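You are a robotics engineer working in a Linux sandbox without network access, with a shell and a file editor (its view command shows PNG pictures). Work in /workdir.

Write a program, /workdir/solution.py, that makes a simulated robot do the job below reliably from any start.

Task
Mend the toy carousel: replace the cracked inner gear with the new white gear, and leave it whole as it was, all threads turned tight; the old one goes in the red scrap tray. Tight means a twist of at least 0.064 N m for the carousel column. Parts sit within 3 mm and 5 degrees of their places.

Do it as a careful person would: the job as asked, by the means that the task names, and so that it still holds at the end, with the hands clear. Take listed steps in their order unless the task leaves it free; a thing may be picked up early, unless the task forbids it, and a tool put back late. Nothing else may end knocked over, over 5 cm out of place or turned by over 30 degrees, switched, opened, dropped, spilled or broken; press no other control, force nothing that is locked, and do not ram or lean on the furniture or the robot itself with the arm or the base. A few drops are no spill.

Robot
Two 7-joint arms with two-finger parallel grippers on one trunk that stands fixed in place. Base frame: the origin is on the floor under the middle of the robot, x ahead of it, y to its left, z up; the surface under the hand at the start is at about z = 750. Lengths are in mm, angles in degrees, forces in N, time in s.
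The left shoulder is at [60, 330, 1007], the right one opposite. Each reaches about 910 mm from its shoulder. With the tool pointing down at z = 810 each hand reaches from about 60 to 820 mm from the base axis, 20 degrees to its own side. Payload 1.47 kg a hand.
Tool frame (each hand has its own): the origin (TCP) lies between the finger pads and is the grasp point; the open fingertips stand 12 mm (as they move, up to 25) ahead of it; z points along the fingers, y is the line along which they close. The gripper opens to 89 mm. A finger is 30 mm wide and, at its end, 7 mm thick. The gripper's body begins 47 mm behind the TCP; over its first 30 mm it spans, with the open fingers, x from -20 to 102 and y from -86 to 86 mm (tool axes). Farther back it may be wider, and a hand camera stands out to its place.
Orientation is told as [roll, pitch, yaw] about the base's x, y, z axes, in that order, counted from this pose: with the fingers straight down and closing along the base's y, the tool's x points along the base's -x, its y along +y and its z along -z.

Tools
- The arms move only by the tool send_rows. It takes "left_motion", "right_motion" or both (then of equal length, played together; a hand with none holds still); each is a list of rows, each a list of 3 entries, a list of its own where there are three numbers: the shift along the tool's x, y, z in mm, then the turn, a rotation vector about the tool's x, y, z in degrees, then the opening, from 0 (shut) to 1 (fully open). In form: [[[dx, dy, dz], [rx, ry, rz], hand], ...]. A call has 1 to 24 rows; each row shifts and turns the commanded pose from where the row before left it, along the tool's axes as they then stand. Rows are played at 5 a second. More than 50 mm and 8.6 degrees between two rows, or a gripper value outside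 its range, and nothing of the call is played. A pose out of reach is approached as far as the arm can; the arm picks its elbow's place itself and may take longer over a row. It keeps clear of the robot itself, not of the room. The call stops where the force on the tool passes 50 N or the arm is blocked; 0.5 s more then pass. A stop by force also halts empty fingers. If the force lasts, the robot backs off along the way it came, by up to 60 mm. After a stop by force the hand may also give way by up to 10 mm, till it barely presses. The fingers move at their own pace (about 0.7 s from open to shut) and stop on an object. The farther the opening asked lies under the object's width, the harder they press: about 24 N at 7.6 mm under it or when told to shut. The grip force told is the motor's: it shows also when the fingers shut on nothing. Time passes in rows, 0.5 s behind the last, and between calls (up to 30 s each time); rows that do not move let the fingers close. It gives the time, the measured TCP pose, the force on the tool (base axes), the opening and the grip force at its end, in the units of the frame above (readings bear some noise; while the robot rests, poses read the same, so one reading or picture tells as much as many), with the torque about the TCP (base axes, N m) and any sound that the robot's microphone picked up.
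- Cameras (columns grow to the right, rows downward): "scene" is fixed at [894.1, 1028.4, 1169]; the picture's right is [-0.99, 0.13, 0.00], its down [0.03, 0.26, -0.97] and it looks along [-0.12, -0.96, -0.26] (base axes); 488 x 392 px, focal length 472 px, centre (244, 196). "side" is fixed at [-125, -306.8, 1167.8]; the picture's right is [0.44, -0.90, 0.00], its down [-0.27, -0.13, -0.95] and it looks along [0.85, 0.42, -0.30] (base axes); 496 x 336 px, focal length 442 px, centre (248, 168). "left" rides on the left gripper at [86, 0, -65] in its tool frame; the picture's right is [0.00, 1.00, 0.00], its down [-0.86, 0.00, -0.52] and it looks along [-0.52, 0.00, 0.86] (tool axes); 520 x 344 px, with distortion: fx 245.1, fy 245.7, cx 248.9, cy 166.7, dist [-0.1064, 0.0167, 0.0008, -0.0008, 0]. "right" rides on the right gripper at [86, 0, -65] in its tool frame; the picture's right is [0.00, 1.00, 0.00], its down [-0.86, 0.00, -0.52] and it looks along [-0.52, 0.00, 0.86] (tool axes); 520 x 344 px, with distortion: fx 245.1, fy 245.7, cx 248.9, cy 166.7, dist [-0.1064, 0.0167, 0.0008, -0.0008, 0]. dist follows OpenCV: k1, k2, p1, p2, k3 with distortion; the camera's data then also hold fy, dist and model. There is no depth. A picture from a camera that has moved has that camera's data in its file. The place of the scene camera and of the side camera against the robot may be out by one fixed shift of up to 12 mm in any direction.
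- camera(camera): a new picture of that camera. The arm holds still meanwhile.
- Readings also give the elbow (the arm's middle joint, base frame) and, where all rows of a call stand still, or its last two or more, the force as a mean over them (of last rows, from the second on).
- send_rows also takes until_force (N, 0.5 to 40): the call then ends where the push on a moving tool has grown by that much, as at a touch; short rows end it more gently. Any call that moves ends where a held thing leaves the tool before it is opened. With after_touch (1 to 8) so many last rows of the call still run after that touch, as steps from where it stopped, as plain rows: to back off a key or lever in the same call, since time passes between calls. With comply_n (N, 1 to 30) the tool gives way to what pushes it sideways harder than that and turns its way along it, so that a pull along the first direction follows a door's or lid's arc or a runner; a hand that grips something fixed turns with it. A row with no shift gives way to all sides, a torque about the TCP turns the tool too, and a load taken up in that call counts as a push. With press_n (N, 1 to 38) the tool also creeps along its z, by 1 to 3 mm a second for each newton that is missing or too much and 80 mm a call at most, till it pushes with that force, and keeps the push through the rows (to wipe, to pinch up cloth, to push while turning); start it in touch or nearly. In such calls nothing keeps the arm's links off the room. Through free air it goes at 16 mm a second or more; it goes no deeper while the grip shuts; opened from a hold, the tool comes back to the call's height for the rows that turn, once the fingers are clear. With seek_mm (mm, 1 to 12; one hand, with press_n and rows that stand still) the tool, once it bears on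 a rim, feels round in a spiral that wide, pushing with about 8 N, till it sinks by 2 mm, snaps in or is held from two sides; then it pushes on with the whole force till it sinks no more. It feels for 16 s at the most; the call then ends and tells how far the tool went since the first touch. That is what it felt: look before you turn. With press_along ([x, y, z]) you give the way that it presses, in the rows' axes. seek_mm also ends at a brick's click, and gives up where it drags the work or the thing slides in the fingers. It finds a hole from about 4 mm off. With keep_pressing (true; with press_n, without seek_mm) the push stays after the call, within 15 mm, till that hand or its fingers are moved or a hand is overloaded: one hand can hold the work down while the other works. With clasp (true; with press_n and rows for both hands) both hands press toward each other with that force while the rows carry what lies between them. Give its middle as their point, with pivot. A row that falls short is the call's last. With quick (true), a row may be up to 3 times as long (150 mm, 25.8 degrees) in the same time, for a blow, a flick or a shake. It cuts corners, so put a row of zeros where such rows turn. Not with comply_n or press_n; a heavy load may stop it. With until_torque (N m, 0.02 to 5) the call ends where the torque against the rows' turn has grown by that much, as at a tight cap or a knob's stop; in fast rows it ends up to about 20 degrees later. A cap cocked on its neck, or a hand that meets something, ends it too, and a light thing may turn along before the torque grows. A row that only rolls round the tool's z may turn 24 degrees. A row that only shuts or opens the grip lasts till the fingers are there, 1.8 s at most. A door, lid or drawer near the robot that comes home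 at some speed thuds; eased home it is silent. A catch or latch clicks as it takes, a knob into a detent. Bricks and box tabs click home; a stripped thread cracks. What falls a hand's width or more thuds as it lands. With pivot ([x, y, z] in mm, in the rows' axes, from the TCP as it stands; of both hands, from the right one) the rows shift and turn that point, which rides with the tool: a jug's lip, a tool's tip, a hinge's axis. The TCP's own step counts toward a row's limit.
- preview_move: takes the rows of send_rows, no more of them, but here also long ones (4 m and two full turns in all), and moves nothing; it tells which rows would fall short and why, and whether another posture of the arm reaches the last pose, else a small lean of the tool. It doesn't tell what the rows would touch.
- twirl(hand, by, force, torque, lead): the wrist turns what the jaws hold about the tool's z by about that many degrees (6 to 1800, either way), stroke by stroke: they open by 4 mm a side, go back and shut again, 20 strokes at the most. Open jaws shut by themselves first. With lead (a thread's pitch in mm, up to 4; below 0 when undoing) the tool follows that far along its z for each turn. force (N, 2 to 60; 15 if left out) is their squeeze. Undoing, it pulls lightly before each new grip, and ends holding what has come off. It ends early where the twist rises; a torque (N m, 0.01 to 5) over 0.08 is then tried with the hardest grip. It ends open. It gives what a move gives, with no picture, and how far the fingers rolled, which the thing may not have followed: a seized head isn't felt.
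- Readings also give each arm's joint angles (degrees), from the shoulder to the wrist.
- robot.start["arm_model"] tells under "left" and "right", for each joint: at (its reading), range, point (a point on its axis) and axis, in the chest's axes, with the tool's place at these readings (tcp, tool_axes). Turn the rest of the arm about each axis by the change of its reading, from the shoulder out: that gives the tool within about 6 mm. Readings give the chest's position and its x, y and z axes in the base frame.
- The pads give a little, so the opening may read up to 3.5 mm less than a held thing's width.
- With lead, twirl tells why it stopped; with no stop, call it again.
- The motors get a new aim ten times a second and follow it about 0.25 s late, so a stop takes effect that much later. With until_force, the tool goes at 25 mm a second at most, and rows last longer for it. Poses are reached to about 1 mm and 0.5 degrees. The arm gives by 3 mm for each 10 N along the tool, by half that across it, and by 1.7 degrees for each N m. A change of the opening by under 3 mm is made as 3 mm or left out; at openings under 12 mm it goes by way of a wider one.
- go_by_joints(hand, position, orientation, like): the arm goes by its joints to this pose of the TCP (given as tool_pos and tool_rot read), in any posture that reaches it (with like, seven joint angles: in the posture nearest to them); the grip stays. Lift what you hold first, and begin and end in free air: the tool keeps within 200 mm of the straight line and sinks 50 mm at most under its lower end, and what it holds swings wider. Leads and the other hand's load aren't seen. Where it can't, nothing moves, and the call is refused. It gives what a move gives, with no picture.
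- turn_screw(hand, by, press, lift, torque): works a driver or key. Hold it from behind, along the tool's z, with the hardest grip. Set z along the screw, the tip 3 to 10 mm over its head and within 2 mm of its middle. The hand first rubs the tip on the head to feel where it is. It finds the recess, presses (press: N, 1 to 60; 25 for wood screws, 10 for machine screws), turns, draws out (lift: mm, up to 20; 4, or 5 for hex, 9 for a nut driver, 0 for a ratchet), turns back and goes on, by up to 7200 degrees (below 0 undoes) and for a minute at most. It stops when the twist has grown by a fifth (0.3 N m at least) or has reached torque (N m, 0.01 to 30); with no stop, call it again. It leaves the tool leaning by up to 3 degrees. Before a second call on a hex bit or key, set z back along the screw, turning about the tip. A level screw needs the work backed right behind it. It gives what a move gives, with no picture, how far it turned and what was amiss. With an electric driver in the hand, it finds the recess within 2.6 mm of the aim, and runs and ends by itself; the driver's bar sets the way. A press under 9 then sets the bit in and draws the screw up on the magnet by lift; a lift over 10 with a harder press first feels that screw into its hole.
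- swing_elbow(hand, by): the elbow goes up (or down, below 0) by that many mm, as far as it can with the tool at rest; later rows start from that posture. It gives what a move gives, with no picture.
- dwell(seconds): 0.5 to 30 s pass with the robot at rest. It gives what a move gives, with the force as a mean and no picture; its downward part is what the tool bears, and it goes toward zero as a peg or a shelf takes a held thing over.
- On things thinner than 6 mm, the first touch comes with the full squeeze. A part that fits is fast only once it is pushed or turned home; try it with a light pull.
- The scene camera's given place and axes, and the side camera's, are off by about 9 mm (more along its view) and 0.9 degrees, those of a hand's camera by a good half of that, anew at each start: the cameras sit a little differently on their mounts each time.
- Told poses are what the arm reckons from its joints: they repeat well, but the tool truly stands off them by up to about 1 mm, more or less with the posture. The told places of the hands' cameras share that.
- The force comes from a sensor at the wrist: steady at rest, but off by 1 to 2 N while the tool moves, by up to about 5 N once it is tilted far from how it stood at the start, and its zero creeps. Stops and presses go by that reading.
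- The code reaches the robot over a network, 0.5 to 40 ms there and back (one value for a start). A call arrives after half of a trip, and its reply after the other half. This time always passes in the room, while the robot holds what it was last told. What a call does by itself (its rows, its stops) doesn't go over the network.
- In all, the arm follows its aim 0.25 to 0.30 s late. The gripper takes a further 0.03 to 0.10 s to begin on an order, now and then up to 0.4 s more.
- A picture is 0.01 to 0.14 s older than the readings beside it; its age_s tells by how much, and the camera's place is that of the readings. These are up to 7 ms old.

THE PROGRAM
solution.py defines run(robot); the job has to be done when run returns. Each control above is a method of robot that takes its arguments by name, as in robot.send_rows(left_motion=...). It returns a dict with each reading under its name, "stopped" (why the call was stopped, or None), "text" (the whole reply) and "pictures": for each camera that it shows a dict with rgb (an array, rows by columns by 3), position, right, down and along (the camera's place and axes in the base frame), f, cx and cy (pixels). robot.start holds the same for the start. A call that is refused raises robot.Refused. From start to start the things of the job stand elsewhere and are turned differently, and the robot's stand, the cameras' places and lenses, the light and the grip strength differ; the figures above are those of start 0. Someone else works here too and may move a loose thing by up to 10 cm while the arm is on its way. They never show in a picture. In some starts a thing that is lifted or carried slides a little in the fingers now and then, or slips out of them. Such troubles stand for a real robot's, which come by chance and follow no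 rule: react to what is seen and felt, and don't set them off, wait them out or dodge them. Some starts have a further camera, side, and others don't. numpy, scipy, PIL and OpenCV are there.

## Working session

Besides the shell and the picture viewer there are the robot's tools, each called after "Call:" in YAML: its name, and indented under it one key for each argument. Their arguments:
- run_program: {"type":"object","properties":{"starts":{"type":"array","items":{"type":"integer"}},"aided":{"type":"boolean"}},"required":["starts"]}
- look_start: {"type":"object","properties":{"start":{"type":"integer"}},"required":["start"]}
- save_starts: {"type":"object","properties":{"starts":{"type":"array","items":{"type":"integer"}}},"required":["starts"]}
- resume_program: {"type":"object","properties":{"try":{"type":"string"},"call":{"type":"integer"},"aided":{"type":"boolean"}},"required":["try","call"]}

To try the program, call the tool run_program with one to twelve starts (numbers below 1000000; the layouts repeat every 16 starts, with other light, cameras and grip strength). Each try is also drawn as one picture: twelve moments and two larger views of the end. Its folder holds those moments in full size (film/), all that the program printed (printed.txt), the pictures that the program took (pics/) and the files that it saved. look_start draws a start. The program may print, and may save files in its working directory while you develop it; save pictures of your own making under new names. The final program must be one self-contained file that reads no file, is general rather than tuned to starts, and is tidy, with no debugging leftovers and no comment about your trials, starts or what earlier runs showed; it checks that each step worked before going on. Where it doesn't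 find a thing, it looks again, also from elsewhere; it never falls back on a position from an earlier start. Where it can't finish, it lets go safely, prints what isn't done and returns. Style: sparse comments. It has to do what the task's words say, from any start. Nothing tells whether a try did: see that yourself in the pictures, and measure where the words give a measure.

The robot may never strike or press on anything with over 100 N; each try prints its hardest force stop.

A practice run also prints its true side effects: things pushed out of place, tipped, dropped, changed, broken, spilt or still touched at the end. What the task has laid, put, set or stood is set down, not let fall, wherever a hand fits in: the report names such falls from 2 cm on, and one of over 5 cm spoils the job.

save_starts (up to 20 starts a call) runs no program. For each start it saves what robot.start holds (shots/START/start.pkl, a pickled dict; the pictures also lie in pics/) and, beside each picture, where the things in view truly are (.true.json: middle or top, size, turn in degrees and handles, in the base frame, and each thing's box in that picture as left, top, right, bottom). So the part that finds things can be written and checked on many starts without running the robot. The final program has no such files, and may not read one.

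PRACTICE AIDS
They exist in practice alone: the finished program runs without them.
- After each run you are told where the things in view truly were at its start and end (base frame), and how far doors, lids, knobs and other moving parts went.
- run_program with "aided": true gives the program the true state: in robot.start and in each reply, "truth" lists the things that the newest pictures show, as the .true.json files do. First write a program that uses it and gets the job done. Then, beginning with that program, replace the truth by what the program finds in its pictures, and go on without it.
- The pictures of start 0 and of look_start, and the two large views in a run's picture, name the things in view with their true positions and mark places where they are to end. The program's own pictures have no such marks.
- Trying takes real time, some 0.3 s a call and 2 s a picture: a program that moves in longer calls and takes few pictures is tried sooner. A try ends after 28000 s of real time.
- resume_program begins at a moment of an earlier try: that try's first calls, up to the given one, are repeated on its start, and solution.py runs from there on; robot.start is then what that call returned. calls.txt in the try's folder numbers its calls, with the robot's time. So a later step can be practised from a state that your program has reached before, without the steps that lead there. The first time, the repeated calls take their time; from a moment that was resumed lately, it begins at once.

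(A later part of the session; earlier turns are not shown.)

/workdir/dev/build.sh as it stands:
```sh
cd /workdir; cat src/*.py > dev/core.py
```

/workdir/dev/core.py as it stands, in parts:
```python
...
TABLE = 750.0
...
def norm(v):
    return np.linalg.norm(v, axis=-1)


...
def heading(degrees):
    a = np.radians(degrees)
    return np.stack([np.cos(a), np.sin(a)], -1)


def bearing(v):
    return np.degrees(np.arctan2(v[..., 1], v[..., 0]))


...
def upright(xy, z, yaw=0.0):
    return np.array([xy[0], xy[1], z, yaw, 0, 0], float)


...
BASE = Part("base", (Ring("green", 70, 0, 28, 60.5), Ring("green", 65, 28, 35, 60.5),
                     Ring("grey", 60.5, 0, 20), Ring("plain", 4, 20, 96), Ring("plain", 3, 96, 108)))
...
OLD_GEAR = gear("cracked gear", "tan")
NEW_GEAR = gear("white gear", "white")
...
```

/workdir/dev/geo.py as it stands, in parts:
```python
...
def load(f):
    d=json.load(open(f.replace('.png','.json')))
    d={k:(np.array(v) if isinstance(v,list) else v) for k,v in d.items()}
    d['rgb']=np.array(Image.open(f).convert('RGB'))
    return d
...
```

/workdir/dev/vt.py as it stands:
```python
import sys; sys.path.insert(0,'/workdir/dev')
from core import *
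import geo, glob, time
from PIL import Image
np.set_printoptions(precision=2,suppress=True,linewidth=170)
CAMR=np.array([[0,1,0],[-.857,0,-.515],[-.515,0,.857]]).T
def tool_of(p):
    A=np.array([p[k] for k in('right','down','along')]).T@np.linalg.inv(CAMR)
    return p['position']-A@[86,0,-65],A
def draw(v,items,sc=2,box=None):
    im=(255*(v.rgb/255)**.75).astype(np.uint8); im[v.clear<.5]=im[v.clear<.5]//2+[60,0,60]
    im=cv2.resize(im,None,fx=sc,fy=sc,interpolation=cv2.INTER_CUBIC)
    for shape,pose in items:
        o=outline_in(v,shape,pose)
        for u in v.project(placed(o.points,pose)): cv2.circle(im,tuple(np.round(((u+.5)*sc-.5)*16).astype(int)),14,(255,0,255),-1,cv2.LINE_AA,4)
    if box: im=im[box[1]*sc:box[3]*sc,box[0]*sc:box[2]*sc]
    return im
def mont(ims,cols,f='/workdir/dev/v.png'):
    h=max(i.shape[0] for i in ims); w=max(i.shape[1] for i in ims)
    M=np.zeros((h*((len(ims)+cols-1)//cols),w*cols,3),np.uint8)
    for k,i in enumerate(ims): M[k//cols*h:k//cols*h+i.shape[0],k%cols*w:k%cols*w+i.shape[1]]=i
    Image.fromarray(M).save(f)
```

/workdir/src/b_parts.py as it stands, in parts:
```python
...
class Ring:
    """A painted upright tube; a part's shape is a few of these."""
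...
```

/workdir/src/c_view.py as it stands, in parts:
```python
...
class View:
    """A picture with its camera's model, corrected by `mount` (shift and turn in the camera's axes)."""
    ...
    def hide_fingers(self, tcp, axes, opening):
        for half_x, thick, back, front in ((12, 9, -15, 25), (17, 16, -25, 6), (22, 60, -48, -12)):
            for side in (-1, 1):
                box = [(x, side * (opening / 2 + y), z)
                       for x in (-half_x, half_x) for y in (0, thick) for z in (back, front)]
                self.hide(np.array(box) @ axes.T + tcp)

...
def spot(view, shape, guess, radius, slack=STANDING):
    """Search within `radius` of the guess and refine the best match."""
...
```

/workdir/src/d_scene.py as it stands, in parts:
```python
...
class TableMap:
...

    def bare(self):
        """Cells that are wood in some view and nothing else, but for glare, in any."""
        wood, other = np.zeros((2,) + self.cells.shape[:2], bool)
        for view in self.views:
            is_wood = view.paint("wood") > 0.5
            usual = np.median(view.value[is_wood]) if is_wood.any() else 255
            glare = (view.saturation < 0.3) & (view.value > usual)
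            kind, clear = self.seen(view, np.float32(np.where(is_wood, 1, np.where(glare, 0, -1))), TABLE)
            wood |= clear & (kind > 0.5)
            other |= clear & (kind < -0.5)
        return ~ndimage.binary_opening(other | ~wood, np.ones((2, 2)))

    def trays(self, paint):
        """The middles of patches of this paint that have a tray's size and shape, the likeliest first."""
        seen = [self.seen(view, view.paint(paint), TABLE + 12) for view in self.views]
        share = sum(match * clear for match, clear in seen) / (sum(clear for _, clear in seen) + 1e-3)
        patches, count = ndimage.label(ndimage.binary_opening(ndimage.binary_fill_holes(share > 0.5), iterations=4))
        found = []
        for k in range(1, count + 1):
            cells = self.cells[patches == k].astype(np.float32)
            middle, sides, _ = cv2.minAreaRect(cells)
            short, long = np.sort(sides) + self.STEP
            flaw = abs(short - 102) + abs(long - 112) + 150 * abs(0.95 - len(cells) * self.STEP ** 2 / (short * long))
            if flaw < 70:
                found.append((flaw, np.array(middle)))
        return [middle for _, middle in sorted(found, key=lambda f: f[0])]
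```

View /workdir/dev/v.png

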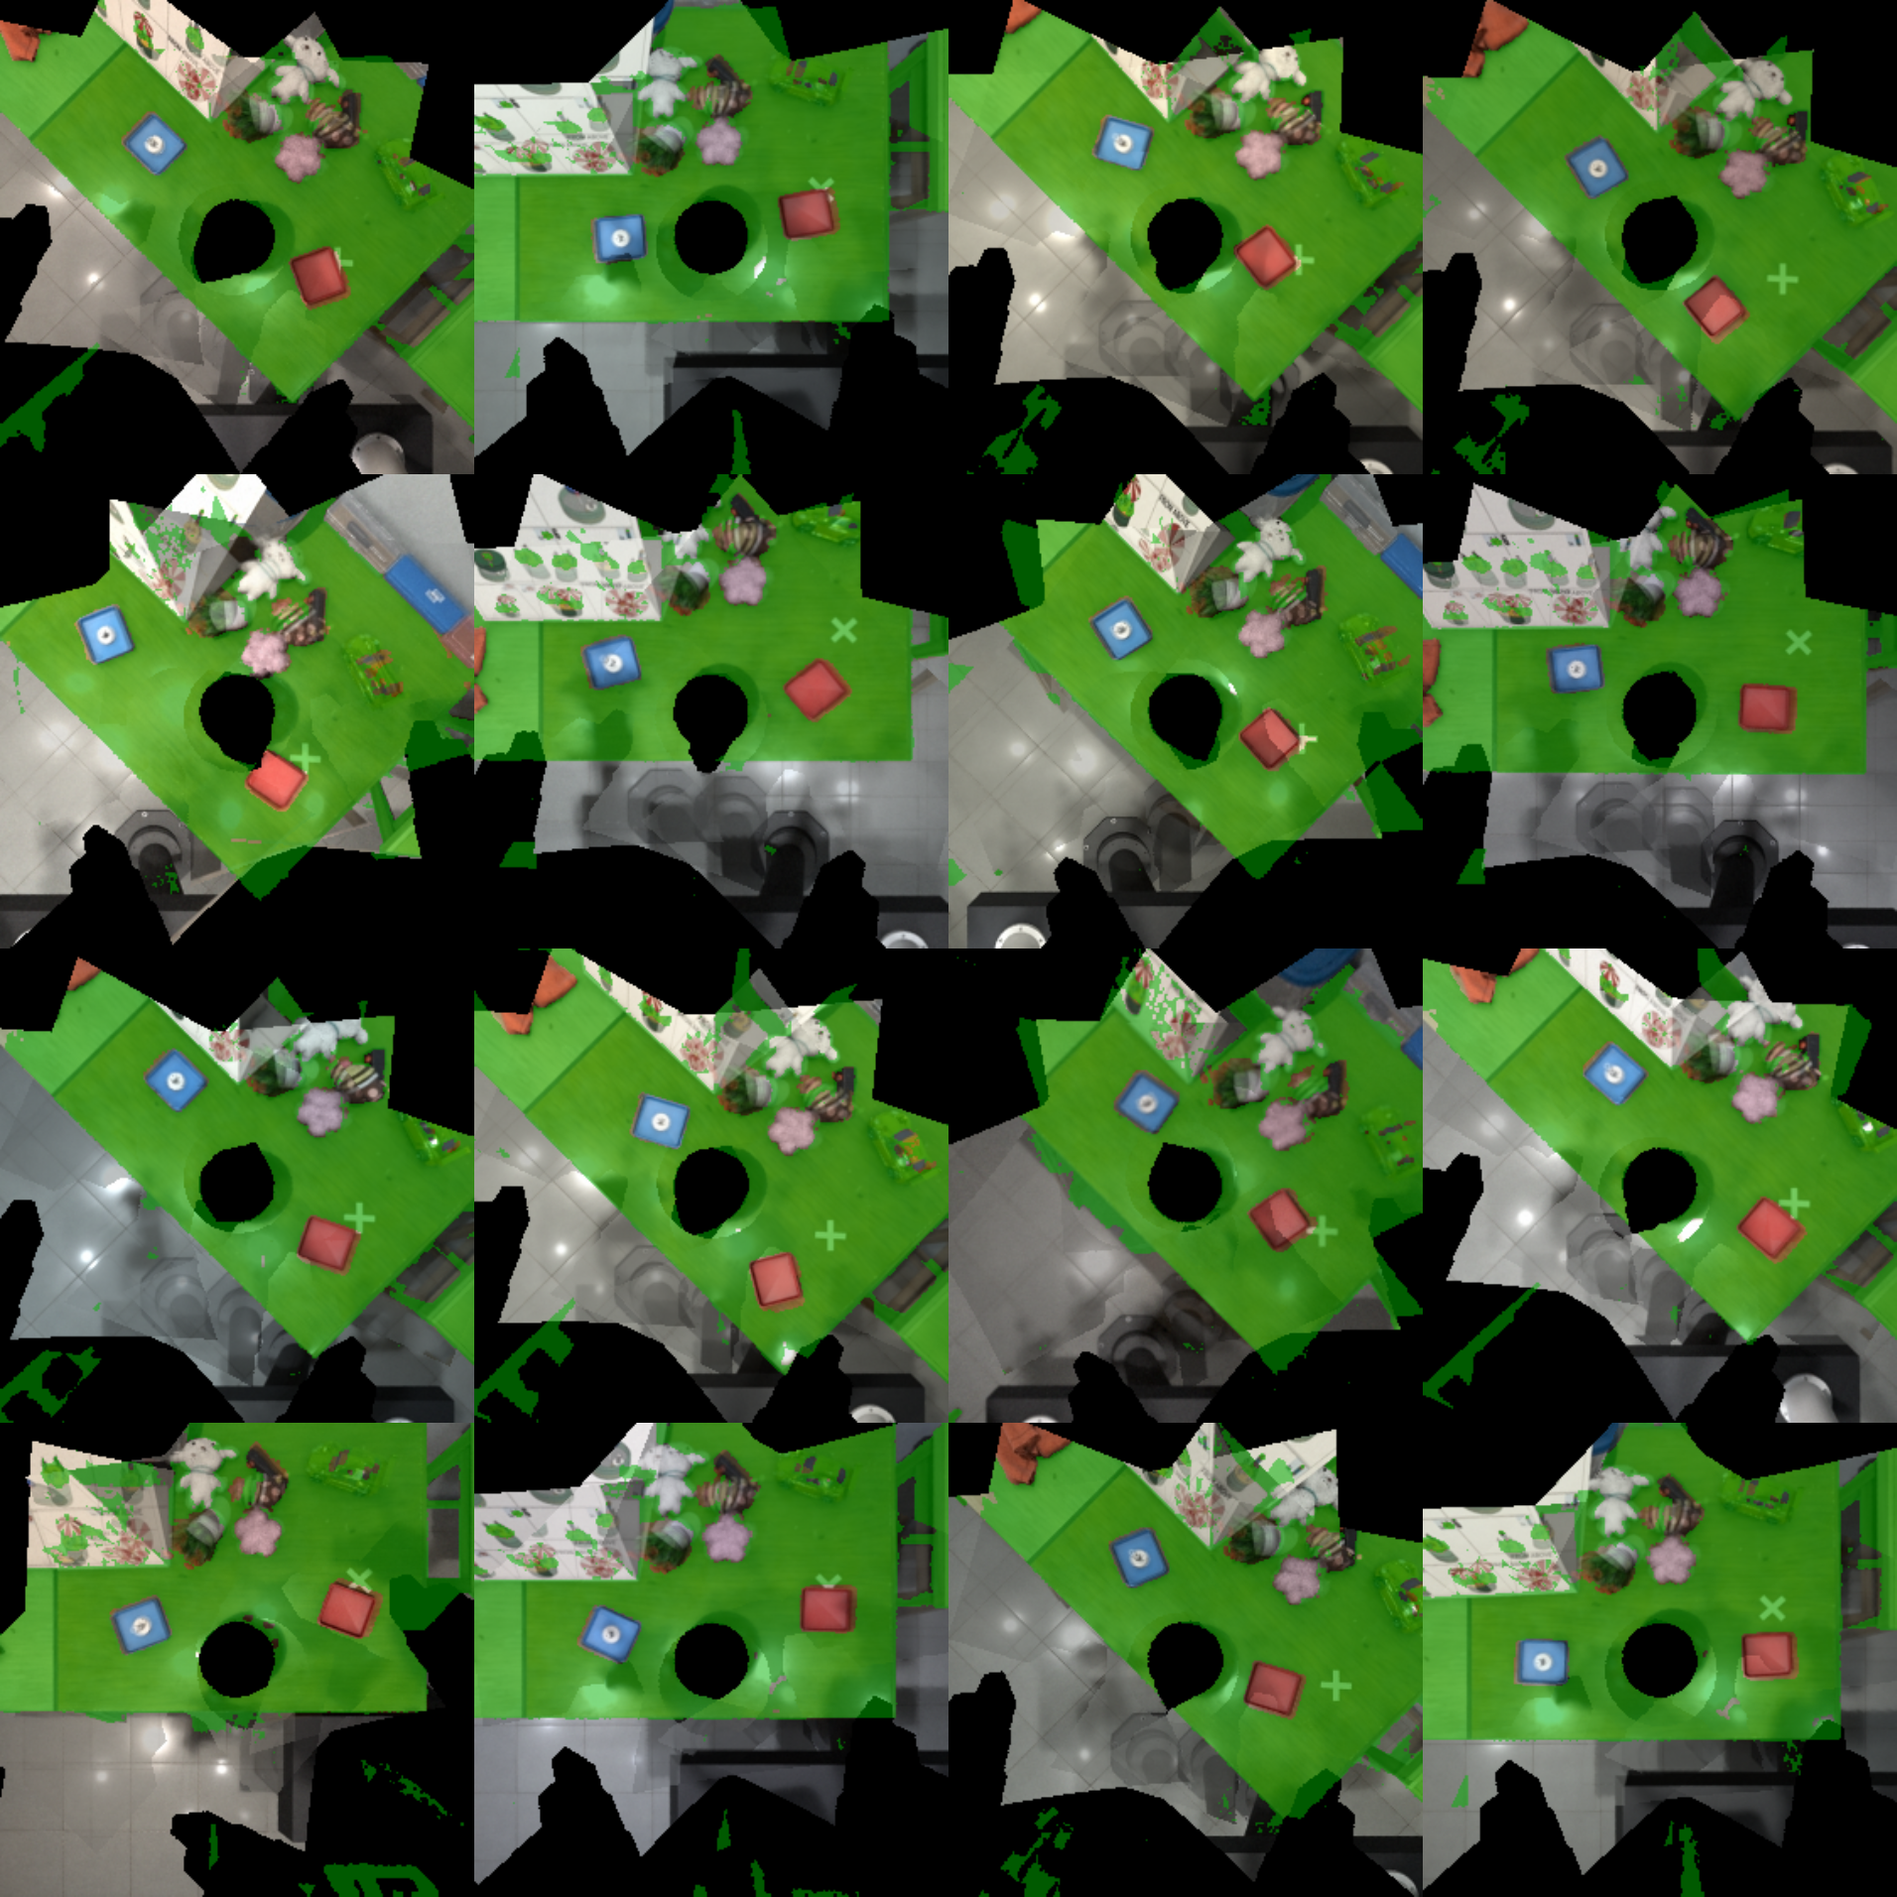

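```bash
cd /workdir; python - <<'EOF'
s=open('src/d_scene.py').read()
a=s.index('    def bare(self):'); b=s.index('    def trays(')
s=s[:a]+'''    def bare(self):
        """Cells that are smooth wood in some view and nothing else, but for glare, in any."""
        wood, other, rough, seen = np.zeros((4,) + self.cells.shape[:2])
        for view in self.views:
            tinted = (abs(view.hue - 40) < 13) & (view.saturation < 0.78)
            is_wood = tinted & (view.saturation > 0.24)
            usual = np.median(view.value[is_wood]) if is_wood.any() else 255
            glare = (view.saturation < 0.3) & (tinted | (view.value > 0.9 * usual))
            level = np.log(view.value + 15)
            detail = ndimage.maximum_filter(abs(level - cv2.GaussianBlur(level, (0, 0), 2)), 5)
            kinds, clear = self.seen(view, np.float32(np.dstack([is_wood, ~is_wood & ~glare, detail > 0.075])), TABLE)
            for count, kind in zip((wood, other, rough), np.moveaxis(kinds, -1, 0)):
                count += clear & (kind > 0.5)
            seen += clear
        return ~ndimage.binary_opening((other > 0) | (wood == 0) | (rough > seen / 2), np.ones((2, 2)))

'''+s[b:]
open('src/d_scene.py','w').write(s)
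EOF
sh dev/build.sh; python dev/t4.py >/dev/null
cat > dev/t5.py <<'EOF'
from vt import *
K=np.array([2.07,1.98,1.43,-0.21,0.33,-0.53]); G=np.array([1.06,1,.97])
def V(n,w):
    p=geo.load(f'dev/s1/{n}_left.png'); v=View(p,K,G); v.tcp,v.A=tool_of(p); v.hide_fingers(v.tcp,v.A,w); return v
for n,w,g in [('009_163',89,1),('009_166',30,1),('011_167',30,1),('011_169',30,1),('011_210',30,0),('011_212',30,0),('011_215',89,0),('012_217',89,0),('012_230',14,0),('012_236',30,2)]:
    v=V(n,w); b,s=spot(v,BASE.shape,upright((479,370),750),10)
    M=(Ring('tan',5.5,0,7),)
    m,s2=spot(v,M,upright(b[:2]+41*heading(-100),770),20); d=m[:2]-b[:2]
    o=[n,b[:2],round(s,2),'motor',round(norm(d),2),round(bearing(d),1),round(s2,2)]
    if g:
        q,s3=spot(v,[0,OLD_GEAR,NEW_GEAR][g].shape,upright((496,338),770),7); e=q[:2]-b[:2]; o+=['gear',round(norm(e),2),round(bearing(e),1),round(s3,2)]
    print(*o)
ims=[]
for i,w in enumerate((60,40,20,0)):
    f=sorted(glob.glob('runs/015_start1/pics/*left.png'))[-4+i]; p=geo.load(f); v=View(p,K,G); v.hide_fingers(*tool_of(p),w); ims.append(draw(v,[],1))
f=sorted(glob.glob('runs/015_start1/pics/*left.png'))[-5]; p=geo.load(f); v=View(p,K,G); v.hide_fingers(*tool_of(p),88.7); ims.append(draw(v,[],1))
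mont(ims,3,'dev/v2.png')
EOF
python dev/t5.py
```

```text
009_163 [479.29 370.  ] 0.77 motor 37.75 -103.0 0.62 gear 36.64 -61.2 0.44
009_166 [479.22 369.72] 0.65 motor 23.91 -78.3 0.29 gear 35.95 -61.0 0.49
011_167 [479.23 369.3 ] 0.63 motor 37.6 -101.7 0.65 gear 35.0 -61.4 0.69
011_169 [479.43 369.98] 0.57 motor 38.44 -101.5 0.45 gear 35.65 -61.8 0.59
011_210 [479.5  369.47] 0.65 motor 37.31 -101.1 0.95
011_212 [478.99 369.99] 0.56 motor 38.29 -100.9 0.78
011_215 [479.43 370.1 ] 0.74 motor 37.71 -101.1 0.79
012_217 [479.64 370.09] 0.74 motor 38.29 -100.2 0.69
012_230 [479.26 369.31] 0.52 motor 38.21 -100.5 0.67
012_236 [479.54 369.86] 0.7 motor 38.5 -100.8 0.84 gear 35.5 -60.8 0.39
```

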